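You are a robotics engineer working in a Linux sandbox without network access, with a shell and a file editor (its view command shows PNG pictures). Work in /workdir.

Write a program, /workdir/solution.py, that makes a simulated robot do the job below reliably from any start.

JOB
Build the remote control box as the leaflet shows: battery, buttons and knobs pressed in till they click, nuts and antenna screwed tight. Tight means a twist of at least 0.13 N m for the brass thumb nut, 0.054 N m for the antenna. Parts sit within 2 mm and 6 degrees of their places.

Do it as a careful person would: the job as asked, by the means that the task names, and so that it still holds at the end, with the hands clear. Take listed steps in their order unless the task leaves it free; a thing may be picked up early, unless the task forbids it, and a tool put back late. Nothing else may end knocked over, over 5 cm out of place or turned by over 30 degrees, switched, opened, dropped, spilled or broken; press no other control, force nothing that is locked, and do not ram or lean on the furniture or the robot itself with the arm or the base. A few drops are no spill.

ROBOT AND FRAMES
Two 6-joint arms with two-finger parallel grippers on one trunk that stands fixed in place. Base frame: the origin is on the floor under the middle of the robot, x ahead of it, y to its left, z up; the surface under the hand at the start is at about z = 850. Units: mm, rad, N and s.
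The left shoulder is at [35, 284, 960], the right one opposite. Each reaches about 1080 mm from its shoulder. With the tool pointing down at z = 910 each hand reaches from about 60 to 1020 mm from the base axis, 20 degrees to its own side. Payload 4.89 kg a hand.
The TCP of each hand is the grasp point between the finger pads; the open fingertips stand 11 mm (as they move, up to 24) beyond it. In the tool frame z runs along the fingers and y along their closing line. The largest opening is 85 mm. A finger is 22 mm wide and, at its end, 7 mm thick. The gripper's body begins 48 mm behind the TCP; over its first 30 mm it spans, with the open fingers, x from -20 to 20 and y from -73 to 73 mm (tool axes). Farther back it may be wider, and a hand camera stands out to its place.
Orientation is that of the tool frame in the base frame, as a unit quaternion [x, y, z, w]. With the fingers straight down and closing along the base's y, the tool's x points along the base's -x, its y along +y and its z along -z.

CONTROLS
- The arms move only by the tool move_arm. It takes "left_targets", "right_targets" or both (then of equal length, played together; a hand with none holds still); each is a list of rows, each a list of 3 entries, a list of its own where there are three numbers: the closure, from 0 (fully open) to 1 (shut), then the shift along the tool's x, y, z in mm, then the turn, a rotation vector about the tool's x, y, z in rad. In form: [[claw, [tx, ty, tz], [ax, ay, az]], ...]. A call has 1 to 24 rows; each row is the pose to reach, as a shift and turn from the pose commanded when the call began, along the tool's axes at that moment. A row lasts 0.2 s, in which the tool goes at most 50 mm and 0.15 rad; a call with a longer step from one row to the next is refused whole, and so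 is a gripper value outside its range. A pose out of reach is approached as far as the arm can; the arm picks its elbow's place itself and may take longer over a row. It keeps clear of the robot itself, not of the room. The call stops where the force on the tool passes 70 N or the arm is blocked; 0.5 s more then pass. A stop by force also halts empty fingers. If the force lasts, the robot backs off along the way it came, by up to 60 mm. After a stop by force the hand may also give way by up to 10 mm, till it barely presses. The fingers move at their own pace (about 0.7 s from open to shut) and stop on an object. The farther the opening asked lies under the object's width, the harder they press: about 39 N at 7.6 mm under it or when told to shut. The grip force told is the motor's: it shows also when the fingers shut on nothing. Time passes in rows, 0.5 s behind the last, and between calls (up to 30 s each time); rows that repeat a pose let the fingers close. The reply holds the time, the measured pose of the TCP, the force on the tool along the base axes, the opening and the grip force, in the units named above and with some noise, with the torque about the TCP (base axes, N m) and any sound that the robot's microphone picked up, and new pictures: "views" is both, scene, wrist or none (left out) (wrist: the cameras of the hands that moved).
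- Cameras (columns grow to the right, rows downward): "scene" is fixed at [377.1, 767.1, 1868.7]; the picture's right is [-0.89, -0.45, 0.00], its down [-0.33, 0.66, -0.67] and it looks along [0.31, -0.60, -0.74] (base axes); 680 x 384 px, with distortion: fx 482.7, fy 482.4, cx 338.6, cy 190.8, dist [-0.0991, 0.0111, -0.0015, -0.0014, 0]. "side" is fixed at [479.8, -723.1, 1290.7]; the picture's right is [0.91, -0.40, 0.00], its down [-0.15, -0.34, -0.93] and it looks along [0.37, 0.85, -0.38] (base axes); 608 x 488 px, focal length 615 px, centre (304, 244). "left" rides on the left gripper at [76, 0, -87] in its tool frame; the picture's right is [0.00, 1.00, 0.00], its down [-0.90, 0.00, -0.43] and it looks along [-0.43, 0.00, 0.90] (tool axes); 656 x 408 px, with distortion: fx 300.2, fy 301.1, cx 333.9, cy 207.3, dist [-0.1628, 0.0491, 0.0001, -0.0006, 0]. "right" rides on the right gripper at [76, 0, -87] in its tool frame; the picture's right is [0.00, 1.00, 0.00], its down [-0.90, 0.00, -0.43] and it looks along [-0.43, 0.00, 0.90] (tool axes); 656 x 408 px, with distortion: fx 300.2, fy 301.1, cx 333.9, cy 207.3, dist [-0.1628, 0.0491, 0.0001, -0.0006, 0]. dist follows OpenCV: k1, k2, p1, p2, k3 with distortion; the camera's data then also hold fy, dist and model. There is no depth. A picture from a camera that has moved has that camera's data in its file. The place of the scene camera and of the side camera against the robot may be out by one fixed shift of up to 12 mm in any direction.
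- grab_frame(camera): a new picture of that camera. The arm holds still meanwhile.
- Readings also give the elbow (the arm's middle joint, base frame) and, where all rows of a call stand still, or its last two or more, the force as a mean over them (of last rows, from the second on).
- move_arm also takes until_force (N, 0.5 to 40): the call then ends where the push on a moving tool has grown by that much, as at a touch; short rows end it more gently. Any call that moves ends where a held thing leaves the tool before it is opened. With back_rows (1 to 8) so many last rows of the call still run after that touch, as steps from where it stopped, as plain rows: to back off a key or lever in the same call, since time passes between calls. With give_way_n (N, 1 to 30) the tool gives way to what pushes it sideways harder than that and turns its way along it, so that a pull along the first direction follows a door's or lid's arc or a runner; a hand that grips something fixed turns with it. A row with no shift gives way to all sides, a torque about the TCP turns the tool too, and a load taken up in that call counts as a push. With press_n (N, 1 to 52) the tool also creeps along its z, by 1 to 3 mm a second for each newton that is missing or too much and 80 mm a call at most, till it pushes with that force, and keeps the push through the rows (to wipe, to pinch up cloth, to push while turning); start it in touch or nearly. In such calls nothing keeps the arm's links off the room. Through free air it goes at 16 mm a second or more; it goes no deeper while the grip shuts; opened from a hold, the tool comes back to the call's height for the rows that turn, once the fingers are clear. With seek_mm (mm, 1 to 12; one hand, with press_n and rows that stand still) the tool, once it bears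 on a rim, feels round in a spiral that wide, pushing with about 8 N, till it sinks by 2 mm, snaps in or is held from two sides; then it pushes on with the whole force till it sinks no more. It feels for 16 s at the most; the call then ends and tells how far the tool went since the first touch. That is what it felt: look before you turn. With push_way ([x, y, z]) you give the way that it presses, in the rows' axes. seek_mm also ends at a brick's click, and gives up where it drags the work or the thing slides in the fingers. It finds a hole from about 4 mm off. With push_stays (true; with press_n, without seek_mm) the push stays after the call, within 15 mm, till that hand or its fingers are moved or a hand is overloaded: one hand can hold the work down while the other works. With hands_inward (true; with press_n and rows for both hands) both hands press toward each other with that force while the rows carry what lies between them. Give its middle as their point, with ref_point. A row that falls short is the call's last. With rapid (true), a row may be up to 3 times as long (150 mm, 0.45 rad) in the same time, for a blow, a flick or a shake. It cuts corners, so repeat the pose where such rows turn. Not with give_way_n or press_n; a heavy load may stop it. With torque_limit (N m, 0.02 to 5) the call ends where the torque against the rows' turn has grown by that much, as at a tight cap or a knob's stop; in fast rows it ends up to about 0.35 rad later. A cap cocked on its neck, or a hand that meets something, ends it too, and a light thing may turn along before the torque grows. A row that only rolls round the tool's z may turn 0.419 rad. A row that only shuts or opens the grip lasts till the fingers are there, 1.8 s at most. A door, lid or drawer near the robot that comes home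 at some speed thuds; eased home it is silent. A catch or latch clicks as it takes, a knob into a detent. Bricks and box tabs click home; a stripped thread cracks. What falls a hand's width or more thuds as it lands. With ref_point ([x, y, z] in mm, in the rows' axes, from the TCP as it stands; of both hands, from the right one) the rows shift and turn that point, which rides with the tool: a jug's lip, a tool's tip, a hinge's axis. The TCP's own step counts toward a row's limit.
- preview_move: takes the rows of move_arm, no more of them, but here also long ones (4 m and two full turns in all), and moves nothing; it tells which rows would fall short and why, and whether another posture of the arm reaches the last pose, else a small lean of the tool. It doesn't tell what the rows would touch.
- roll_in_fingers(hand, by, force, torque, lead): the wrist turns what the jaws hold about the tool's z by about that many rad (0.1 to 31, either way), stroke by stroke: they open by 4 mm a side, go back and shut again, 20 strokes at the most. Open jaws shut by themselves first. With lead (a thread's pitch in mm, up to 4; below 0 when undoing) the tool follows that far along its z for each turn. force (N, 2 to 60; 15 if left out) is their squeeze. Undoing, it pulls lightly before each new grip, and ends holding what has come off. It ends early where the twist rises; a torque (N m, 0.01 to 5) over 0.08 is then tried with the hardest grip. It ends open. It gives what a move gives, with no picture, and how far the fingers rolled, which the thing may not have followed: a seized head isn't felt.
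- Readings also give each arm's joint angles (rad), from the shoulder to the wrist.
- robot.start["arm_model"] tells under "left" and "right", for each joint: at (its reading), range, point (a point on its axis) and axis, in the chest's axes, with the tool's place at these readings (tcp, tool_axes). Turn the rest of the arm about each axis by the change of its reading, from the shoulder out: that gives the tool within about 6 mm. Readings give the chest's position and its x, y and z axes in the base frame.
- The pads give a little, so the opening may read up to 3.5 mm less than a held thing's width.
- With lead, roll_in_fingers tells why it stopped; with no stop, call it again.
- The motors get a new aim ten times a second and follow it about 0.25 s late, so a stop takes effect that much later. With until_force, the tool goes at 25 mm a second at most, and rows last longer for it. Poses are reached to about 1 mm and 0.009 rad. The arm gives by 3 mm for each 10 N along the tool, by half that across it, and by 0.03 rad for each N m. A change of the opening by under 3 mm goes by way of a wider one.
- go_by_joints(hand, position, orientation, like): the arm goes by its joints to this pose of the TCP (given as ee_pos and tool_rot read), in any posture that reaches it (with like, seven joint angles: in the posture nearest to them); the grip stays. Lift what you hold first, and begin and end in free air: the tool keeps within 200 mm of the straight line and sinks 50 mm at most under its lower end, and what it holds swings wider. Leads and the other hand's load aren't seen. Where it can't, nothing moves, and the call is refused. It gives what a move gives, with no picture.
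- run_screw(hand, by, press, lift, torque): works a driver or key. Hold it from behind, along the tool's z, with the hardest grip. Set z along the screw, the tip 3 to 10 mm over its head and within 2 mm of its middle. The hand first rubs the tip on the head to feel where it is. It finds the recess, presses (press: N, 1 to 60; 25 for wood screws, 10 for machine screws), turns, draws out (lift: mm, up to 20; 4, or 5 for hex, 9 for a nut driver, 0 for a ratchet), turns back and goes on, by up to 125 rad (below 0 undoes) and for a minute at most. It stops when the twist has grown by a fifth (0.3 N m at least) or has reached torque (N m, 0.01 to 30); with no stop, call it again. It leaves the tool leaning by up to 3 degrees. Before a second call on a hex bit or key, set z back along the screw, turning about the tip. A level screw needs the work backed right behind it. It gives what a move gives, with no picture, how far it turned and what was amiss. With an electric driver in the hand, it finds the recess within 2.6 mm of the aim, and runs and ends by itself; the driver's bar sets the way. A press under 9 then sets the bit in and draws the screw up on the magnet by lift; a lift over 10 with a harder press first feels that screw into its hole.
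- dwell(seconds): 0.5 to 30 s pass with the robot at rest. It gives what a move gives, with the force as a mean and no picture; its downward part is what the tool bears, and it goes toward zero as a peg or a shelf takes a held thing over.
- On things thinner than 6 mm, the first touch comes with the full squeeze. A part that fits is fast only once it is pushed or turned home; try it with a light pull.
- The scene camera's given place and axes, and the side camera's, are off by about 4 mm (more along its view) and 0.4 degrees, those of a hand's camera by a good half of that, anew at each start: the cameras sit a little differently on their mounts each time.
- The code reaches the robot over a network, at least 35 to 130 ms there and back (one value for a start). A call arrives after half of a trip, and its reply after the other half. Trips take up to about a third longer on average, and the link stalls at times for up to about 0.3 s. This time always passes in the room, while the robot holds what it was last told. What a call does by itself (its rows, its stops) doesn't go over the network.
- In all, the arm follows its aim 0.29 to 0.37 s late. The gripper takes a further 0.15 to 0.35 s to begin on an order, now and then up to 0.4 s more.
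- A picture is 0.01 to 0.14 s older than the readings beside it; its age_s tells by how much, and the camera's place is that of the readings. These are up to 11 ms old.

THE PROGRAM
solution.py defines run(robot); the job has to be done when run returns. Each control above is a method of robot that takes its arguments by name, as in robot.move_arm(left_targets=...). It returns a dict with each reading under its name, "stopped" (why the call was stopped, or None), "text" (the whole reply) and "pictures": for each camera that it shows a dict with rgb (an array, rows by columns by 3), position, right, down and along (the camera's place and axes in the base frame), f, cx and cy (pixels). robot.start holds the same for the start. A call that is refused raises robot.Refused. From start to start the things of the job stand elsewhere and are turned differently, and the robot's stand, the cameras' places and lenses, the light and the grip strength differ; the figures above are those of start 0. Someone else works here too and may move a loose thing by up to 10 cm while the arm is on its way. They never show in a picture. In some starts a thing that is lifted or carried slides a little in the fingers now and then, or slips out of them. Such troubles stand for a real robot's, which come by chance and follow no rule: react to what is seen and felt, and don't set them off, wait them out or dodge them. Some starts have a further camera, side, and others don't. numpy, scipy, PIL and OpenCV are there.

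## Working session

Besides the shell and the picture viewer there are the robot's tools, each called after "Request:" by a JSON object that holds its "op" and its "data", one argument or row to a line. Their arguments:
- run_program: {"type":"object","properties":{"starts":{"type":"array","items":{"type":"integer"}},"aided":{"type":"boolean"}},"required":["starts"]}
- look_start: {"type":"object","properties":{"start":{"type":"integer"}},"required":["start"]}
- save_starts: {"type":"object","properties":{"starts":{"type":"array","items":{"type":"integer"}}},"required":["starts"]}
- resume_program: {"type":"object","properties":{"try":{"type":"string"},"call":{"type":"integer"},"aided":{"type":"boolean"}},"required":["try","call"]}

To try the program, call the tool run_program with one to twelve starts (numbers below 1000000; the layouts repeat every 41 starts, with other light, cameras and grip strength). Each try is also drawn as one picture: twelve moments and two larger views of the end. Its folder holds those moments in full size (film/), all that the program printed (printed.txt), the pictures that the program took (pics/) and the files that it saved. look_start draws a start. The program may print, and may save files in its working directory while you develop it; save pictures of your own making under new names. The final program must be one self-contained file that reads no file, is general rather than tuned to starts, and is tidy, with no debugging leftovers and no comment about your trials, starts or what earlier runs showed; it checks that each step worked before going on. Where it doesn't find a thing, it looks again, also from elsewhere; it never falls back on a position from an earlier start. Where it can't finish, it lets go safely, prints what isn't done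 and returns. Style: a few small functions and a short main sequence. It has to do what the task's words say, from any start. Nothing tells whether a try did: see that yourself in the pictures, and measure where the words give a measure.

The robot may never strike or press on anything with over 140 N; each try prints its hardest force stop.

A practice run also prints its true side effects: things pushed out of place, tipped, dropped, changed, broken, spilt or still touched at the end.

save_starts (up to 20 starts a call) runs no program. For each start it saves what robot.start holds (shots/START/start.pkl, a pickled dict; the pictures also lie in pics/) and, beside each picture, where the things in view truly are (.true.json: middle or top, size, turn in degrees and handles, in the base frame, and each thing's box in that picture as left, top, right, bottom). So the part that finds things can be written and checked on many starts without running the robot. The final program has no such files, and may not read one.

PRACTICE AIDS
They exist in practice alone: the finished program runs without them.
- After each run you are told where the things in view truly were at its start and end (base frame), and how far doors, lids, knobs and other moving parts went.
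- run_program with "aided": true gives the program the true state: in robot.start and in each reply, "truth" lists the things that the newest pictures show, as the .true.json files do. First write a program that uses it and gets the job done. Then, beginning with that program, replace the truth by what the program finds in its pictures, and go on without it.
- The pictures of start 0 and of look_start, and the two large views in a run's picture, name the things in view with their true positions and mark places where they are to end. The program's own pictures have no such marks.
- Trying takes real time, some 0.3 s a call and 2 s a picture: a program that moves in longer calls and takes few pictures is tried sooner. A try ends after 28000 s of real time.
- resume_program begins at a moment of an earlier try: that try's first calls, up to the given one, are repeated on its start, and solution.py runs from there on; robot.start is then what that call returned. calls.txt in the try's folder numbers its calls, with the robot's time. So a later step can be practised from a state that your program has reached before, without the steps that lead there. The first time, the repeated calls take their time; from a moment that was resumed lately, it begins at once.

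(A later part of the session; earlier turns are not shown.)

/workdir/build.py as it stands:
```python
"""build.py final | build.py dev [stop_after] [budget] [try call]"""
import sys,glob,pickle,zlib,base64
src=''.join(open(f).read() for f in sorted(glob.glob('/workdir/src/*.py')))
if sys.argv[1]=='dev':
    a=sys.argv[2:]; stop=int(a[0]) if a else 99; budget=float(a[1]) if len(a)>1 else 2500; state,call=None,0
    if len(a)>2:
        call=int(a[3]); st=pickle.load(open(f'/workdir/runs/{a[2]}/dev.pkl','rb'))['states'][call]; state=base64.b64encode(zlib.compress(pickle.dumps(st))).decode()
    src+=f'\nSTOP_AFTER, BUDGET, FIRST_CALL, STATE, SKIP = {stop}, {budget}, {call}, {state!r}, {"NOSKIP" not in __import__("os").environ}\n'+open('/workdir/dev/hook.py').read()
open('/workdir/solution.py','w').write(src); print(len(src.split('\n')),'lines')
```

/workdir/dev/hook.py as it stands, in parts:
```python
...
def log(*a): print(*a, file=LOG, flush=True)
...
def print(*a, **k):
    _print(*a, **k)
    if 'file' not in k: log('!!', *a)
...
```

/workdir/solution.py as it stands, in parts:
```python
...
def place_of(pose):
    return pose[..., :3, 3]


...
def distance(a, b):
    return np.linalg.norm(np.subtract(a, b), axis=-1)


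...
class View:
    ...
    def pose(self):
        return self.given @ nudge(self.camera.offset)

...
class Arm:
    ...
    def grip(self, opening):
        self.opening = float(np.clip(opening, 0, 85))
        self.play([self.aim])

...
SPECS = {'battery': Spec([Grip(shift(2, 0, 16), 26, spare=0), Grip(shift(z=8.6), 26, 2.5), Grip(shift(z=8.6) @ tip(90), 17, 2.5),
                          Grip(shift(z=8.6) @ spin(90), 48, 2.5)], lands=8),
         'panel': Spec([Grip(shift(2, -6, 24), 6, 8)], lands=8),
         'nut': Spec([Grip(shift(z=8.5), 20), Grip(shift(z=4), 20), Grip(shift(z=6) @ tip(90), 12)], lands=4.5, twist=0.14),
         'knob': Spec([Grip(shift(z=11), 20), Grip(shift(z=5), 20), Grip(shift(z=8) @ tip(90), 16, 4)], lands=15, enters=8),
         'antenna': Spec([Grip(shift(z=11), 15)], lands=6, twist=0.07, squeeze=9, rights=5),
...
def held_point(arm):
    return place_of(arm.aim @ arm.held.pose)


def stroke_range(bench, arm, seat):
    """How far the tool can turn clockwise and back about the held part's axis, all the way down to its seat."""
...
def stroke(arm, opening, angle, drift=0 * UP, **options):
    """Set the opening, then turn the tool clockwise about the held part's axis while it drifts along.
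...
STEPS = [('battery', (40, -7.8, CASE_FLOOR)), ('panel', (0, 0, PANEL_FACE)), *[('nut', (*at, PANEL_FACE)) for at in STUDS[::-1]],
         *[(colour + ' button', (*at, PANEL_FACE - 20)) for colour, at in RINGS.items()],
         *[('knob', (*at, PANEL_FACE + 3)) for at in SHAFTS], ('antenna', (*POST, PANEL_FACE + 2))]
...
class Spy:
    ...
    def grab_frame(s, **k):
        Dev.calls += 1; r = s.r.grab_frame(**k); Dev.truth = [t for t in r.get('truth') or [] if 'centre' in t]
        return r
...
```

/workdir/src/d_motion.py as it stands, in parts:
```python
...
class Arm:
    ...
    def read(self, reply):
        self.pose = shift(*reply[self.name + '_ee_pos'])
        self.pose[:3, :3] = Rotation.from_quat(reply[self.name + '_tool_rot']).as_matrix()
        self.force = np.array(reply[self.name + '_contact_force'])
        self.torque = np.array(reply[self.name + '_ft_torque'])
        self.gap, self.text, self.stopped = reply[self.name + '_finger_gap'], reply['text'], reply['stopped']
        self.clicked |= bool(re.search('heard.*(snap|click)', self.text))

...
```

```bash
cd /workdir; grep '@@\|!!' runs/024_start76/log.txt | cut -c1-170 | head -130
```

```text
@@ nut end tool 161.3 yaw -42.0 case -135.0 twist 0.158 tz -0.16 f [-0.9 -0.1  0.3] gap 18.0 [] stopped in row 4 (right hand): the torque grew by the amount asked; the co
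@@ foot [ 750.38 -129.46  909.39] {'name': 'brass thumb nut', 'centre': [749.0, -130.0, 914.0], 'size': [20.0, 20.0, 12.0], 'yaw': -42.0, 'tilt': 0, 'foot_top_z': [908.0,
@@ nut open tool -173.5 yaw -42.0 case -135.0 twist -0.031 tz 0.03 f [-0.5  0.1  0.3] gap 26.6 [] 
@@ nut shut tool -173.5 yaw -42.0 case -135.0 twist -0.011 tz 0.01 f [-0.3 -0.5  0. ] gap 19.6 [] 
@@ nut more tool -175.2 yaw -42.0 case -135.0 twist -0.097 tz 0.09 f [-3.7 -0.1  0.7] gap 19.6 [] 
@@ nut more tool -177.2 yaw -43.0 case -135.0 twist -0.096 tz 0.09 f [-2.2 -1.3 -0.4] gap 19.6 [] 
@@ nut more tool -179.2 yaw -43.0 case -135.0 twist -0.059 tz 0.06 f [ 0.5 -0.3 -2.3] gap 19.6 [] 
@@ nut more tool 178.9 yaw -43.0 case -135.0 twist -0.019 tz 0.02 f [ 0.3 -0.1 -0.9] gap 19.6 [] 
@@ nut more tool 176.7 yaw -43.0 case -135.0 twist -0.051 tz 0.05 f [ 0.  -0.8 -0.9] gap 19.6 [] 
@@ nut back tool 179.2 yaw -41.0 case -135.0 twist 0.118 tz -0.12 f [ 0.6 -2.5 -0.7] gap 19.6 [] 
@@ nut back tool -177.6 yaw -37.0 case -135.0 twist 0.042 tz -0.04 f [ 0.4  0.5 -2. ] gap 19.6 [] 
@@ nut back tool -174.5 yaw -34.0 case -135.0 twist 0.054 tz -0.05 f [-0.3  3.8 -1.3] gap 19.6 [] 
@@ nut back tool -171.7 yaw -32.0 case -135.0 twist 0.009 tz -0.01 f [-0.6  0.3 -1.3] gap 19.6 [] 
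@@ nut back tool -168.7 yaw -29.0 case -135.0 twist 0.018 tz -0.02 f [-0.9 -0.1 -0.1] gap 19.6 [] 
@@ nut back tool -165.5 yaw -25.0 case -135.0 twist 0.085 tz -0.09 f [-3.3  1.   0.1] gap 19.6 [] 
@@ nut back tool -162.4 yaw -22.0 case -135.0 twist 0.036 tz -0.04 f [-3.4  1.4 -0.6] gap 19.6 [] 
@@ nut back tool -159.4 yaw -19.0 case -135.0 twist -0.011 tz 0.01 f [-3.5  2.7  0. ] gap 19.6 [] 
@@ nut back tool -156.6 yaw -17.0 case -135.0 twist 0.007 tz -0.01 f [-1.7 -0.2  0.3] gap 19.6 [] 
@@ nut back tool -153.3 yaw -13.0 case -135.0 twist 0.048 tz -0.05 f [-4.   1.5 -0.4] gap 19.6 [] 
@@ nut ahead tool -156.3 yaw -16.0 case -135.0 twist 0.002 tz 0.0 f [-2.3  2.4 -0.5] gap 19.6 [] 
@@ nut ahead tool -159.5 yaw -19.0 case -135.0 twist 0.011 tz -0.01 f [-2.1  1.9 -0.1] gap 19.6 [] 
@@ nut ahead tool -162.4 yaw -21.0 case -135.0 twist -0.053 tz 0.05 f [-0.3 -1.1 -0.6] gap 19.6 [] 
@@ nut ahead tool -165.3 yaw -23.0 case -135.0 twist -0.038 tz 0.04 f [ 0.3  1.1 -1.5] gap 19.4 [] 
@@ nut ahead tool -168.2 yaw -23.0 case -135.0 twist -0.061 tz 0.06 f [-0.6  0.1 -0.7] gap 19.4 [] 
@@ nut ahead tool -171.6 yaw -23.0 case -135.0 twist 0.001 tz 0.0 f [ 0.   0.5 -1.3] gap 18.8 [] 
@@ nut ahead tool -174.3 yaw -23.0 case -135.0 twist 0.021 tz -0.02 f [ 0.2  0.2 -1.1] gap 18.8 [] 
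@@ nut ahead tool -177.6 yaw -22.0 case -135.0 twist 0.031 tz -0.03 f [ 0.5  0.  -0.2] gap 18.3 [] 
@@ nut ahead tool 179.6 yaw -24.0 case -135.0 twist -0.021 tz 0.02 f [ 0.1 -1.  -0.7] gap 18.0 [] 
@@ nut ahead tool 177.0 yaw -26.0 case -135.0 twist -0.082 tz 0.08 f [-1.3  0.2 -1.5] gap 18.0 [] 
@@ nut ahead tool 173.8 yaw -29.0 case -135.0 twist -0.042 tz 0.04 f [-1.2  0.2 -0.9] gap 18.0 [] 
@@ nut ahead tool 170.6 yaw -31.0 case -135.0 twist -0.047 tz 0.05 f [ 1.   0.1 -1.4] gap 18.0 [] 
@@ nut ahead tool 167.7 yaw -35.0 case -135.0 twist -0.086 tz 0.09 f [1.1 0.4 0. ] gap 18.0 [] 
@@ nut ahead tool 164.8 yaw -37.0 case -135.0 twist -0.056 tz 0.06 f [ 1.4 -0.2  0.1] gap 18.0 [] 
@@ nut ahead tool 161.8 yaw -40.0 case -135.0 twist -0.052 tz 0.05 f [-1.2 -1.3 -1.3] gap 18.0 [] 
@@ nut ahead tool 158.6 yaw -42.0 case -135.0 twist -0.121 tz 0.12 f [-0.1 -1.6  0.5] gap 18.4 [] 
@@ nut ahead tool 155.8 yaw -45.0 case -135.0 twist -0.086 tz 0.09 f [ 1.3 -0.6 -0.8] gap 18.4 [] 
@@ nut ahead tool 152.9 yaw -48.0 case -135.0 twist -0.138 tz 0.14 f [ 0.6 -1.1 -0.5] gap 18.4 [] 
@@ nut end tool -171.4 yaw -102.0 case -135.0 twist 0.002 tz 0.0 f [0.3 1.  0.7] gap 18.3 [] stopped in row 2 (right hand): the torque grew by the amount asked; the comma
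@@ foot [865.79 -13.65 907.88] {'name': 'brass thumb nut', 'centre': [865.0, -14.0, 914.0], 'size': [20.0, 20.0, 12.0], 'yaw': -102.0, 'tilt': 0, 'foot_top_z': [908.0, 92
!! trouble: the right arm was stopped: out of reach
@@ nut end tool -173.7 yaw -107.0 case -135.0 twist 0.111 tz -0.11 f [2.8 0.6 0.5] gap 18.0 [] stopped in row 3 (right hand): the torque grew by the amount asked; the com
@@ foot [861.79 -14.41 908.5 ] {'name': 'brass thumb nut', 'centre': [862.0, -14.0, 914.0], 'size': [20.0, 20.0, 12.0], 'yaw': -107.0, 'tilt': 0, 'foot_top_z': [908.0, 92
!! trouble: the right arm was stopped: out of reach
@@ nut end tool 179.1 yaw -115.0 case -135.0 twist 0.177 tz -0.18 f [-2.4  0.6  1.5] gap 18.6 [] stopped in row 4 (right hand): the torque grew by the amount asked; the c
@@ foot [856.65 -14.08 908.1 ] {'name': 'brass thumb nut', 'centre': [857.0, -15.0, 914.0], 'size': [20.0, 20.0, 12.0], 'yaw': -115.0, 'tilt': 0, 'foot_top_z': [908.0, 92
@@ nut open tool -155.7 yaw -115.0 case -135.0 twist -0.01 tz 0.01 f [0.3 0.4 0.2] gap 26.4 [] 
@@ nut shut tool -155.6 yaw -115.0 case -135.0 twist -0.053 tz 0.05 f [-2.6 -1.  -0.9] gap 19.3 [] 
@@ nut more tool -157.3 yaw -115.0 case -135.0 twist -0.111 tz 0.11 f [-1.6  0.5  1.8] gap 19.3 [] 
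@@ nut more tool -159.2 yaw -116.0 case -135.0 twist -0.131 tz 0.13 f [-1.   0.1  0.7] gap 19.3 [] 
@@ nut more tool -161.3 yaw -116.0 case -135.0 twist -0.099 tz 0.1 f [0.2 1.6 2.5] gap 19.3 [] 
@@ nut more tool -163.2 yaw -116.0 case -135.0 twist -0.097 tz 0.1 f [1.9 1.7 3. ] gap 19.3 [] 
@@ nut more tool -165.3 yaw -116.0 case -135.0 twist -0.039 tz 0.04 f [0.6 0.3 0.3] gap 19.3 [] 
@@ nut back tool -163.0 yaw -116.0 case -135.0 twist 0.079 tz -0.08 f [-1.4  0.3  0.6] gap 19.3 [] 
@@ nut back tool -159.7 yaw -115.0 case -135.0 twist 0.119 tz -0.12 f [-1.6  0.5  0.5] gap 19.3 [] 
@@ nut back tool -156.6 yaw -115.0 case -135.0 twist 0.038 tz -0.04 f [-1.8 -0.6 -0.1] gap 19.3 [] 
@@ nut back tool -153.8 yaw -115.0 case -135.0 twist 0.078 tz -0.08 f [-1.3 -1.2 -0.2] gap 19.3 [] 
@@ nut back tool -150.4 yaw -115.0 case -135.0 twist -0.1 tz 0.1 f [ 2.  -0.2  1. ] gap 19.4 [] 
@@ nut back tool -150.5 yaw -115.0 case -135.0 twist -0.089 tz 0.09 f [3.1 0.2 1.4] gap 19.4 [] 
@@ nut back tool -147.8 yaw -115.0 case -135.0 twist -0.035 tz 0.04 f [7.3 2.9 0.7] gap 19.4 [] 
@@ nut back tool -147.7 yaw -115.0 case -135.0 twist -0.026 tz 0.03 f [6.2 2.1 1.9] gap 19.4 [] 
@@ nut back tool -144.8 yaw -115.0 case -135.0 twist -0.069 tz 0.07 f [12.   4.6  2.6] gap 18.9 [] 
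@@ nut back tool -144.6 yaw -115.0 case -135.0 twist -0.111 tz 0.11 f [12.   3.9  2.4] gap 18.9 [] 
@@ nut ahead tool -147.3 yaw -115.0 case -135.0 twist -0.174 tz 0.18 f [14.3  5.9  2.8] gap 19.2 [] 
@@ nut ahead tool -150.6 yaw -116.0 case -135.0 twist -0.174 tz 0.19 f [11.   4.9  2.7] gap 19.2 [] 
@@ nut ahead tool -153.5 yaw -116.0 case -135.0 twist -0.131 tz 0.15 f [12.7  3.7  1.7] gap 19.6 [] 
@@ nut ahead tool -156.7 yaw -116.0 case -135.0 twist -0.131 tz 0.16 f [13.9  4.8  2.5] gap 19.6 [] 
@@ nut ahead tool -159.5 yaw -116.0 case -135.0 twist -0.126 tz 0.15 f [11.1  2.7  3.1] gap 19.6 [] 
@@ nut ahead tool -162.4 yaw -116.0 case -135.0 twist -0.145 tz 0.18 f [10.8  4.9  3.7] gap 19.6 [] 
@@ nut ahead tool -165.6 yaw -116.0 case -135.0 twist 0.013 tz 0.03 f [10.7  4.5  3.8] gap 19.6 [] 
@@ nut ahead tool -168.6 yaw -116.0 case -135.0 twist 0.033 tz 0.02 f [9.1 7.2 2.3] gap 19.4 [] 
@@ nut ahead tool -171.5 yaw -116.0 case -135.0 twist 0.006 tz 0.07 f [13.5  9.8  2.8] gap 18.6 [] 
@@ nut ahead tool -174.4 yaw -116.0 case -135.0 twist 0.02 tz 0.05 f [13.5  8.5  2.8] gap 18.6 [] 
@@ nut ahead tool -177.5 yaw -116.0 case -135.0 twist 0.034 tz 0.02 f [10.9  8.1  2.2] gap 18.5 [] 
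@@ nut ahead tool 179.3 yaw -116.0 case -135.0 twist -0.002 tz 0.05 f [12.3  7.   2.5] gap 18.5 [] 
@@ nut ahead tool 176.5 yaw -116.0 case -135.0 twist -0.11 tz 0.14 f [10.4  4.4  2.9] gap 18.2 [] 
@@ nut ahead tool 173.8 yaw -116.0 case -135.0 twist -0.123 tz 0.15 f [11.8  3.9  1.3] gap 18.5 [] 
@@ nut ahead tool 170.7 yaw -117.0 case -135.0 twist -0.173 tz 0.2 f [12.1  4.1  0.8] gap 19.0 [] 
@@ nut ahead tool 167.8 yaw -118.0 case -135.0 twist -0.196 tz 0.23 f [14.6  4.8  1.2] gap 19.0 [] 
@@ nut ahead tool 164.6 yaw -119.0 case -135.0 twist -0.218 tz 0.25 f [14.1  4.2  2.2] gap 19.1 [] 
@@ nut ahead tool 161.9 yaw -119.0 case -135.0 twist -0.266 tz 0.3 f [12.9  4.9  1.1] gap 19.1 [] 
@@ antenna end tool -5.1 yaw -118.0 case -135.0 twist 0.079 tz -0.08 f [1. 1. 0.] gap 14.7 [] stopped in row 3 (right hand): the torque grew by the amount asked; the comm
@@ foot [769.37 -98.72 909.1 ] {'name': 'antenna', 'centre': [769.0, -99.0, 943.0], 'size': [15.0, 15.0, 65.0], 'yaw': -118.0, 'tilt': 0, 'foot_top_z': [910.0, 975.0]}
@@ antenna open tool 20.2 yaw -118.0 case -135.0 twist -0.009 tz 0.01 f [-0.3 -0.3 -0.3] gap 21.4 [] 
@@ antenna shut tool 20.1 yaw -118.0 case -135.0 twist 0.02 tz -0.02 f [-0.2  0.8  0.2] gap 14.8 [] 
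@@ antenna more tool 18.1 yaw -120.0 case -135.0 twist -0.096 tz 0.1 f [-1.7 -2.5 -0.6] gap 14.8 [] 
@@ antenna more tool 16.1 yaw -122.0 case -135.0 twist -0.09 tz 0.09 f [ 0.3 -0.3 -0.6] gap 14.8 [] 
@@ antenna more tool 14.3 yaw -122.0 case -135.0 twist -0.179 tz 0.18 f [-0.4 -0.7  1.7] gap 14.8 [] 
@@ antenna more tool 12.3 yaw -122.0 case -135.0 twist -0.141 tz 0.14 f [0.5 0.1 0. ] gap 14.8 [] 
@@ antenna more tool 10.2 yaw -122.0 case -135.0 twist -0.128 tz 0.13 f [-0.8 -3.   0.6] gap 14.8 [] 
@@ antenna back tool 12.6 yaw -120.0 case -135.0 twist 0.055 tz -0.05 f [-2.3 -2.6  0.7] gap 14.8 [] 
@@ antenna back tool 15.7 yaw -117.0 case -135.0 twist 0.099 tz -0.1 f [0.8 0.2 0.2] gap 14.8 [] 
@@ antenna back tool 18.7 yaw -114.0 case -135.0 twist 0.041 tz -0.04 f [-0.1 -0.7  0.1] gap 14.8 [] 
@@ antenna back tool 21.8 yaw -111.0 case -135.0 twist 0.088 tz -0.09 f [ 1.3  0.2 -0.7] gap 14.8 [] 
@@ antenna back tool 24.7 yaw -108.0 case -135.0 twist 0.049 tz -0.05 f [0.3 0.9 2.2] gap 14.8 [] 
@@ antenna back tool 27.7 yaw -105.0 case -135.0 twist 0.021 tz -0.02 f [ 0.  -0.6  2.7] gap 14.8 [] 
@@ antenna back tool 30.9 yaw -102.0 case -135.0 twist 0.03 tz -0.03 f [0.1 0.3 0. ] gap 14.8 [] 
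@@ antenna back tool 33.8 yaw -99.0 case -135.0 twist 0.004 tz -0.01 f [ 4.2  0.6 -0.7] gap 14.8 [] 
@@ antenna back tool 36.8 yaw -96.0 case -135.0 twist 0.038 tz -0.04 f [ 2.3 -1.4  0. ] gap 14.8 [] 
@@ antenna back tool 39.7 yaw -93.0 case -135.0 twist -0.031 tz 0.03 f [ 0.4  0.2 -0.3] gap 14.8 [] 
@@ antenna ahead tool 37.0 yaw -96.0 case -135.0 twist -0.049 tz 0.05 f [-0.4 -0.6  0.4] gap 14.8 [] 
@@ antenna ahead tool 33.8 yaw -99.0 case -135.0 twist -0.03 tz 0.03 f [-0.3  0.3 -0.2] gap 14.8 [] 
@@ antenna ahead tool 31.3 yaw -102.0 case -135.0 twist -0.04 tz 0.04 f [ 0.  -0.6 -0.3] gap 14.8 [] 
@@ antenna ahead tool 28.0 yaw -105.0 case -135.0 twist -0.052 tz 0.05 f [ 2.6 -2.3 -0.2] gap 14.8 [] 
@@ antenna ahead tool 25.1 yaw -108.0 case -135.0 twist -0.072 tz 0.07 f [ 2.2 -2.3  0.3] gap 14.8 [] 
@@ antenna ahead tool 21.9 yaw -111.0 case -135.0 twist -0.051 tz 0.05 f [ 1.9 -1.8  0.6] gap 14.8 [] 
@@ antenna ahead tool 19.2 yaw -113.0 case -135.0 twist -0.102 tz 0.1 f [ 2.7 -2.3  0.5] gap 14.8 [] 
@@ antenna ahead tool 16.0 yaw -117.0 case -135.0 twist -0.082 tz 0.08 f [ 2.1 -1.6 -2.2] gap 14.8 [] 
@@ antenna ahead tool 12.9 yaw -119.0 case -135.0 twist -0.132 tz 0.13 f [ 2.  -2.   0.4] gap 14.8 [] 
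@@ antenna ahead tool 10.0 yaw -122.0 case -135.0 twist -0.14 tz 0.14 f [-0.2 -0.2  2.7] gap 14.8 [] 
@@ antenna ahead tool 7.1 yaw -122.0 case -135.0 twist -0.089 tz 0.09 f [-0.5  0.1  2.5] gap 14.8 [] 
@@ antenna ahead tool 4.1 yaw -122.0 case -135.0 twist -0.119 tz 0.12 f [-0.7  0.6  0.3] gap 14.5 [] 
@@ antenna ahead tool 1.3 yaw -122.0 case -135.0 twist -0.06 tz 0.06 f [ 0.  -0.1 -0.8] gap 14.5 [] 
@@ antenna ahead tool -1.9 yaw -122.0 case -135.0 twist -0.08 tz 0.08 f [ 0.  -0.3  0.4] gap 14.5 [] 
@@ antenna ahead tool -4.9 yaw -122.0 case -135.0 twist -0.07 tz 0.07 f [-0.1  0.3 -0.4] gap 14.5 [] 
@@ antenna ahead tool -7.9 yaw -123.0 case -135.0 twist -0.109 tz 0.11 f [-0.9  0.1  0. ] gap 14.6 [] 
@@ antenna ahead tool -10.7 yaw -123.0 case -135.0 twist -0.162 tz 0.16 f [1.8 1.8 1.9] gap 14.6 [] 
@@ antenna ahead tool -13.5 yaw -123.0 case -135.0 twist -0.251 tz 0.25 f [1.  0.5 2.7] gap 14.6 [] 
!! the box is built
```

```bash
cd /workdir; grep -n '!!\|^> install\|^< next_move\|^> tighten\|^< tighten' runs/024_start77/log.txt | cut -c1-170 | head -60; grep -n -B6 '!!' runs/024_start76/log.txt | cut -c1-330 | head -30
```

```text
40:> install #24 t53 battery (40, -7.8, 12)
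48:< next_move +0s cpu 0.7 right cost 13 direct True tilt 0/0 opening 40
77:> install #44 t128 panel (0, 0, 58)
95:< next_move +0s cpu 0.2 left cost 8 direct True tilt 7/7 opening 20
126:> install #72 t177 nut (82, 44, 58)
135:< next_move +0s cpu 4.8 right cost 35 direct True tilt 0/0 opening 34
168:> tighten #96 t226 (82, 44, 58)
185:< tighten +70s cpu 0.4 
261:> install #149 t350 nut (-82, 44, 58)
269:< next_move +0s cpu 13.0 right cost 83 direct True tilt 15/15 opening 34
296:> tighten #170 t407 (-82, 44, 58)
331:< tighten +126s cpu 0.7 
337:!! trouble: the right arm was stopped: out of reach
342:> install #209 t541 nut (-82, 44, 58)
360:< next_move +0s cpu 8.4 right cost 74 direct True tilt 15/15 opening 34
372:> tighten #228 t609 (-82, 44, 58)
377:< tighten +8s cpu 0.1 
453:> install #269 t669 antenna (36, 42.6, 60)
461:< next_move +0s cpu 9.4 right cost 46 direct True tilt 0/0 opening 29
486:> tighten #288 t718 (36, 42.6, 60)
499:< tighten +48s cpu 0.3 
505:!! trouble: the right arm was stopped: out of reach
508:> install #303 t770 antenna (36, 42.6, 60)
526:< next_move +0s cpu 11.0 right cost 46 direct True tilt 0/0 opening 29
538:> tighten #322 t830 (36, 42.6, 60)
543:< tighten +7s cpu 0.1 
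549:!! trouble: the right arm was stopped: out of reach
552:> install #329 t841 antenna (36, 42.6, 60)
570:< next_move +0s cpu 8.8 right cost 46 direct True tilt 0/0 opening 29
582:> tighten #348 t900 (36, 42.6, 60)
587:< tighten +7s cpu 0.1 
593:!! trouble: the right arm was stopped: out of reach
596:> install #355 t912 antenna (36, 42.6, 60)
614:< next_move +0s cpu 9.4 right cost 46 direct True tilt 0/0 opening 29
626:> tighten #374 t971 (36, 42.6, 60)
631:< tighten +8s cpu 0.1 
637:!! trouble: the right arm was stopped: out of reach
640:> install #381 t983 antenna (36, 42.6, 60)
658:< next_move +0s cpu 12.4 right cost 46 direct True tilt 0/0 opening 29
670:> tighten #400 t1045 (36, 42.6, 60)
675:< tighten +8s cpu 0.1 
681:!! trouble: the right arm was stopped: out of reach
684:> install #407 t1058 antenna (36, 42.6, 60)
702:< next_move +0s cpu 9.6 right cost 46 direct True tilt 0/0 opening 29
714:> tighten #426 t1118 (36, 42.6, 60)
719:< tighten +8s cpu 0.1 
725:!! trouble: the right arm was stopped: out of reach
728:> install #433 t1130 antenna (36, 42.6, 60)
746:< next_move +0s cpu 9.3 right cost 46 direct True tilt 0/0 opening 29
758:> tighten #452 t1188 (36, 42.6, 60)
763:< tighten +8s cpu 0.1 
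769:!! trouble: the right arm was stopped: out of reach
774:!! not done: antenna
320-< tighten +125s cpu 0.7 
321-@@ nut end tool -171.4 yaw -102.0 case -135.0 twist 0.002 tz 0.0 f [0.3 1.  0.7] gap 18.3 [] stopped in row 2 (right hand): the torque grew by the amount asked; the commanded pose is now the measured one
322-@@ foot [865.79 -13.65 907.88] {'name': 'brass thumb nut', 'centre': [865.0, -14.0, 914.0], 'size': [20.0, 20.0, 12.0], 'yaw': -102.0, 'tilt': 0, 'foot_top_z': [908.0, 920.0]}
323-   #198 t482 r 4r c0.69 {'rapid': True} p [-78.9  40.2 936.6] tilt 15.4 yaw -155 f [-0.2 -0.3  1. ] tz -0.03 gap 26.7 0.1 right hand out of reach, approached as far as the arm can: row 4 (row 4: joint 3 at its end (1 is at the shoulder); short by 2.0 mm and 0.14 rad)
324-   #199 t483 r 1r c0.69  p [-78.8  40.2 936.8] tilt 15.4 yaw -155 f [0.5 0.3 0. ] tz -0.03 gap 26.7 0.0 
325-   #200 t484 r 1r c0.69  p [-64.7  38.  958.8] tilt 15.6 yaw -155 f [16.6  8.   1.9] tz 0.02 gap 29.5 9.6 
326:!! trouble: the right arm was stopped: out of reach
--
366-< tighten +7s cpu 0.1 
367-@@ nut end tool -173.7 yaw -107.0 case -135.0 twist 0.111 tz -0.11 f [2.8 0.6 0.5] gap 18.0 [] stopped in row 3 (right hand): the torque grew by the amount asked; the commanded pose is now the measured one
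368-@@ foot [861.79 -14.41 908.5 ] {'name': 'brass thumb nut', 'centre': [862.0, -14.0, 914.0], 'size': [20.0, 20.0, 12.0], 'yaw': -107.0, 'tilt': 0, 'foot_top_z': [908.0, 920.0]}
369-   #226 t566 r 4r c0.69 {'rapid': True} p [-80.5  43.1 936.1] tilt 15.1 yaw -156 f [ 0.3 -0.6  0.2] tz -0.03 gap 26.4 0.1 right hand out of reach, approached as far as the arm can: row 4 (row 4: joint 3 at its end (1 is at the shoulder); short by 2.0 mm and 0.14 rad)
370-   #227 t567 r 1r c0.69  p [-80.3  43.1 936.2] tilt 15.1 yaw -156 f [-0.2  0.   0. ] tz -0.01 gap 26.4 0.1 
371-   #228 t568 r 1r c0.69  p [-66.8  37.4 955.7] tilt 15.1 yaw -156 f [11.5  4.1 -1.2] tz -0.02 gap 28.4 6.3 
372:!! trouble: the right arm was stopped: out of reach
--
603-   #354 t825 r 3r c1.00  p [ 37.9  43.1 937.2] tilt 0.1 yaw -13 f [1.  0.5 2.7] tz 0.25 gap 14.6 31.8 
604-@@ antenna ahead tool -13.5 yaw -123.0 case -135.0 twist -0.251 tz 0.25 f [1.  0.5 2.7] gap 14.6 [] 
605-   #355 t826 r 1r c0.75  p [ 37.9  43.1 936.3] tilt 0.1 yaw -14 f [-0.3 -0.1  0.3] tz 0.03 gap 21.1 0.0 
606-   #356 t827 r 2r c0.75  p [  38.1   41.8 1011. ] tilt 0.1 yaw -14 f [-0.1 -1.2 -0.3] tz 0.01 gap 21.1 0.1 
607-< install +134s cpu 15.6 
608-   #357 t832 r 21r c0.75  p [ 711.2   79.3 1120.6] tilt 0.1 yaw 90 f [ 0.4 -0.7  0.3] tz -0.01 gap 21.1 0.0 
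609:!! the box is built
```

```bash
cd /workdir; grep '@@' runs/024_start77/log.txt | grep -v foot | awk '{print $2,$3,$5,$7,$9,$11,$(NF-1)}' | cut -c1-80 | head -80 | paste - - | column -t | cut -c1-200
python3 - <<'E'
import glob,re,numpy as np
out=[]
for f in sorted(glob.glob('/workdir/runs/02[012]_start*/log.txt')):
    v=[float(m[1]) for m in re.finditer(r"c1.00 \{'rapid': True, 'torque_limit': 0.14\}.*gap \S+ (\S+)",open(f).read())]
    if v: out.append((f.split('/')[-2][9:],round(float(np.median(v)),1)))
print(out)
E
```

```text
[('14', 30.8), ('20', 38.8), ('21', 24.9), ('27', 26.8), ('4', 26.8), ('42', 37.8), ('46', 42.8), ('48', 41.9), ('51', 31.7), ('52', 42.7), ('58', 35.7), ('60', 24.8), ('14', 30.8), ('20', 38.8), ('43', 35.7), ('44', 35.8), ('46', 42.7), ('47', 21.7), ('50', 37.8), ('53', 20.8), ('54', 27.9), ('56', 21.6), ('57', 21.8), ('63', 39.9), ('55', 31.8), ('59', 22.8), ('64', 40.8), ('65', 38.7), ('66', 20.8), ('67', 20.9), ('69', 36.8), ('70', 21.8), ('71', 22.8), ('72', 42.8), ('73', 35.8), ('75', 36.0)]bash: column: command not found
```

```bash
cd /workdir; grep '@@' runs/024_start77/log.txt | grep -v foot | sed 's/ case [^ ]*//; s/ tz [^ ]*//; s/\[\].*//' | cut -c4-100 | head -76; grep -m3 'torque_limit' runs/024_start77/log.txt | cut -c1-200;  grep -m3 'torque_limit' runs/024_start76/log.txt | cut -c1-200
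```

```text
nut end tool 155.1 yaw -48.0 twist 0.189 f [-0.4 -1.3  1.3] gap 18.0 
nut open tool -177.7 yaw -47.0 twist 0.008 f [-0.5 -0.8  0.2] gap 26.1 
nut shut tool -177.7 yaw -47.0 twist 0.013 f [ 2.1 -0.1  0.1] gap 19.5 
nut more tool -179.6 yaw -48.0 twist -0.069 f [0.  0.8 0.2] gap 19.5 
nut more tool 178.5 yaw -48.0 twist -0.108 f [-0.1  2.7  0.3] gap 19.5 
nut more tool 176.3 yaw -48.0 twist -0.057 f [0.7 2.9 0.1] gap 19.5 
nut more tool 174.2 yaw -48.0 twist -0.057 f [1.  2.7 0.1] gap 19.5 
nut more tool 172.1 yaw -48.0 twist -0.071 f [ 0.6 -0.7  1. ] gap 19.5 
nut back tool 175.2 yaw -48.0 twist 0.09 f [-0.3 -0.2 -0.4] gap 19.5 
nut back tool 177.9 yaw -47.0 twist 0.091 f [0.5 0.7 0.2] gap 19.5 
nut back tool -179.0 yaw -47.0 twist 0.091 f [ 0.5  0.8 -0.2] gap 19.5 
nut back tool -176.0 yaw -47.0 twist 0.009 f [ 0.7 -1.8 -0.2] gap 19.5 
nut back tool -172.7 yaw -47.0 twist -0.007 f [1.1 1.5 0.5] gap 18.9 
nut back tool -170.1 yaw -47.0 twist 0.04 f [-0.4  0.   1.4] gap 18.9 
nut back tool -166.9 yaw -47.0 twist -0.009 f [-0.1  0.9  1. ] gap 18.7 
nut back tool -163.9 yaw -47.0 twist -0.05 f [-0.4  0.4 -0.4] gap 18.4 
nut back tool -160.8 yaw -47.0 twist -0.021 f [ 0.  -0.6  0.1] gap 18.4 
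nut back tool -158.2 yaw -46.0 twist 0.042 f [1.5 0.7 0.6] gap 18.1 
nut ahead tool -160.6 yaw -47.0 twist -0.09 f [ 0.5 -0.1  0. ] gap 18.3 
nut ahead tool -163.4 yaw -47.0 twist -0.126 f [1.5 2.9 2.6] gap 18.3 
nut ahead tool -166.6 yaw -48.0 twist -0.14 f [ 0.9 -0.9  0.4] gap 19.1 
nut ahead tool -169.6 yaw -48.0 twist -0.079 f [-0.3  1.4 -0.3] gap 19.1 
nut ahead tool -172.6 yaw -49.0 twist -0.13 f [ 0.5 -0.2  0.1] gap 19.3 
nut ahead tool -175.5 yaw -49.0 twist -0.141 f [-1.2  0.3  1.3] gap 19.3 
nut ahead tool -178.5 yaw -49.0 twist -0.092 f [ 0.1 -1.8  0.5] gap 19.6 
nut ahead tool 178.4 yaw -49.0 twist -0.099 f [-0.1  1.4  0.5] gap 19.6 
nut ahead tool 175.2 yaw -49.0 twist -0.032 f [-1.  -1.2  0.6] gap 19.6 
nut ahead tool 172.1 yaw -50.0 twist -0.069 f [0.8 0.7 0.8] gap 19.6 
nut ahead tool 169.1 yaw -50.0 twist -0.019 f [0.9 0.  0.5] gap 19.6 
nut ahead tool 166.1 yaw -50.0 twist -0.061 f [-0.7 -0.7 -0.3] gap 19.2 
nut ahead tool 163.2 yaw -50.0 twist 0.05 f [-0.7  0.4 -0.2] gap 19.2 
nut ahead tool 160.0 yaw -49.0 twist 0.039 f [-0.3 -0.5  0. ] gap 18.9 
nut ahead tool 157.3 yaw -49.0 twist 0.051 f [ 0.7  0.9 -0.9] gap 18.4 
nut ahead tool 154.0 yaw -49.0 twist -0.11 f [-0.1  0.2 -1. ] gap 17.9 
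nut ahead tool 151.2 yaw -50.0 twist -0.069 f [0.5 0.9 0.4] gap 18.6 
nut ahead tool 148.4 yaw -50.0 twist -0.15 f [ 0.4 -0.3 -0.1] gap 18.6 
nut end tool -172.7 yaw 164.0 twist 0.189 f [1.3 0.8 0.2] gap 17.9 
nut end tool 179.7 yaw 156.0 twist 0.169 f [0.3 3.6 0.2] gap 17.8 
nut open tool -154.9 yaw 157.0 twist 0.04 f [-0.9 -0.7  0.7] gap 26.4 
nut shut tool -154.4 yaw 157.0 twist -0.022 f [3.7 1.7 0.5] gap 19.3 
nut more tool -156.3 yaw 156.0 twist -0.088 f [-2.7 -0.6  1.1] gap 19.3 
nut more tool -158.3 yaw 156.0 twist -0.1 f [ 0.2 -1.6  0.6] gap 19.3 
nut more tool -160.1 yaw 156.0 twist -0.08 f [-0.7 -2.   0. ] gap 19.3 
nut more tool -162.5 yaw 156.0 twist -0.06 f [-0.1  0.4  0.3] gap 19.3 
nut more tool -164.5 yaw 156.0 twist -0.08 f [-0.7  0.5  1.1] gap 19.3 
nut back tool -161.7 yaw 157.0 twist 0.06 f [-0.4 -0.9  0.9] gap 19.3 
nut back tool -158.6 yaw 157.0 twist 0.05 f [ 0.8  0.8 -0.2] gap 19.3 
nut back tool -155.7 yaw 157.0 twist 0.079 f [ 4.1 -0.7  0. ] gap 19.3 
nut back tool -154.0 yaw 157.0 twist 0.081 f [ 2.3  2.5 -0.1] gap 19.3 
nut back tool -150.9 yaw 157.0 twist 0.041 f [10.8  4.7  0.1] gap 19.3 
nut back tool -150.9 yaw 157.0 twist 0.0 f [9.8 3.4 0.7] gap 19.3 
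nut back tool -147.6 yaw 157.0 twist -0.004 f [15.1  5.2  2.7] gap 19.0 
nut back tool -147.6 yaw 157.0 twist -0.036 f [16.1  5.1  2.3] gap 19.0 
nut back tool -145.1 yaw 157.0 twist 0.004 f [13.2  3.9  0.6] gap 19.0 
nut back tool -145.1 yaw 157.0 twist 0.006 f [13.   4.3  2.1] gap 19.0 
nut ahead tool -147.5 yaw 157.0 twist -0.109 f [13.1  4.3  3.3] gap 19.0 
nut ahead tool -150.6 yaw 157.0 twist -0.092 f [14.5  4.9  1.9] gap 19.7 
nut ahead tool -153.5 yaw 157.0 twist -0.052 f [10.7  3.8  4.1] gap 19.7 
nut ahead tool -156.6 yaw 157.0 twist -0.072 f [11.5  6.9  1.2] gap 19.7 
nut ahead tool -159.6 yaw 157.0 twist -0.014 f [11.8  7.5  2.1] gap 19.7 
nut ahead tool -162.4 yaw 157.0 twist -0.083 f [12.2  6.4  2.6] gap 19.7 
nut ahead tool -165.6 yaw 157.0 twist -0.043 f [10.1  5.8  4.7] gap 19.7 
nut ahead tool -168.7 yaw 157.0 twist 0.037 f [10.8  7.4  3.9] gap 19.7 
nut ahead tool -171.7 yaw 157.0 twist 0.004 f [11.5  7.2  4.5] gap 19.2 
nut ahead tool -174.7 yaw 157.0 twist 0.012 f [12.7  5.   2.2] gap 18.9 
nut ahead tool -178.0 yaw 157.0 twist 0.052 f [12.4  3.   2.9] gap 18.3 
nut ahead tool 179.3 yaw 157.0 twist -0.078 f [11.   6.6  2.7] gap 18.3 
nut ahead tool 176.6 yaw 156.0 twist -0.112 f [13.2  5.2  1.7] gap 18.3 
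nut ahead tool 173.4 yaw 155.0 twist -0.12 f [12.1  5.5  2.8] gap 18.8 
nut ahead tool 170.4 yaw 155.0 twist -0.237 f [10.3  1.8  4.3] gap 18.8 
nut ahead tool 167.7 yaw 154.0 twist -0.134 f [12.7  3.5  2.8] gap 19.2 
nut ahead tool 164.2 yaw 154.0 twist -0.13 f [11.4  1.7  1.3] gap 19.2 
nut ahead tool 161.3 yaw 154.0 twist -0.148 f [10.3  3.1  3.2] gap 19.8 
antenna end tool -93.7 yaw -118.0 twist 0.09 f [-0.5  0.  -1.6] gap 14.7 
antenna end tool -98.1 yaw -119.0 twist 0.04 f [-1.  -1.   0.4] gap 14.7 
antenna end tool -99.4 yaw -119.0 twist 0.08 f [ 0.9  1.1 -0.7] gap 14.6 
   #98 t234 r 18r c1.00 {'rapid': True, 'torque_limit': 0.14} p [ 82.9  44.1 939. ] tilt 0.2 yaw -60 f [-2.9  2.3  1. ] tz 0.02 gap 17.9 21.9 
   #100 t243 r 18r c1.00 {'rapid': True, 'torque_limit': 0.14} p [ 83.2  44.1 937.6] tilt 0.2 yaw -60 f [-1.3  1.   0.3] tz 0.01 gap 18.1 21.4 
   #102 t253 r 18r c1.00 {'rapid': True, 'torque_limit': 0.14} p [ 83.5  44.  937.1] tilt 0.0 yaw -60 f [-1.4  0.6  3.1] tz 0.03 gap 17.8 21.3 
   #92 t206 r 18r c1.00 {'rapid': True, 'torque_limit': 0.14} p [ 85.9  43.7 940.2] tilt 0.3 yaw -60 f [-6.4 -2.8  3.8] tz -0.01 gap 18.1 31.9 
   #94 t215 r 18r c1.00 {'rapid': True, 'torque_limit': 0.14} p [ 84.7  44.5 939.2] tilt 0.2 yaw -60 f [-2.2  2.3  0.2] tz 0.01 gap 18.2 31.7 
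   #96 t225 r 18r c1.00 {'rapid': True, 'torque_limit': 0.14} p [ 86.2  43.5 938.1] tilt 0.3 yaw -60 f [-3.4 -4.4  1.7] tz 0.02 gap 18.0 31.0 
```

```bash
cd /workdir; cat > dev/exp_twist.py <<'E'

STEPS[:] = STEPS[:4] + STEPS[-1:]
_tighten = tighten
def tighten(bench, arm, seat):
    _tighten(bench, arm, seat)
    robot, name, spec = bench.robot.r, arm.name, SPECS[arm.held.kind]
    def yaw():
        r = robot.grab_frame(camera=name)
        ts = [t for t in r['truth'] if 'centre' in t]
        t = min([t for t in ts if arm.held.kind in t['name']] or [None], key=lambda t: t and distance(t['centre'][:2], arm.pose[:2, 3]))
        c = [t for t in ts if 'case' in t['name'] or 'panel' in t['name']]
        return f"[{t and t['yaw']:.0f}|{c and c[0]['yaw']}]"
    def twist():
        return (arm.torque + np.cross((place_of(arm.pose) - held_point(arm)) / 1000, arm.force))[2]
    def regrip():
        ahead, behind = stroke_range(bench, arm, seat); behind = min(behind, 100)
        stroke(arm, arm.width + 6, -behind); arm.grip(0)
        return min(100, ahead + behind)
    out = [arm.held.kind, 'end', yaw()]
    angle = regrip(); out += ['grip', arm.text.split(name + '_finger_force')[1][:7].strip(), yaw()]
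    for k in range(int(angle / 2)):
        stroke(arm, 0, 2); out.append(f'{100 * twist():.0f}')
        if k % 5 == 4: out += [yaw(), f'g{arm.gap}', f'f{np.hypot(*arm.force[:2]):.0f}']
    log('@@', *out); out = []
    for _ in range(2):
        stroke(arm, 0, regrip()); out += ['brisk', yaw(), *re.findall('heard[^\n]*', arm.text)]
    log('@@', *out)
E
NOSKIP=1 python3 build.py dev 99 2300; cat dev/exp_twist.py >> solution.py; python3 -c "import ast;ast.parse(open('solution.py').read())"
```

```text
1540 lines
```

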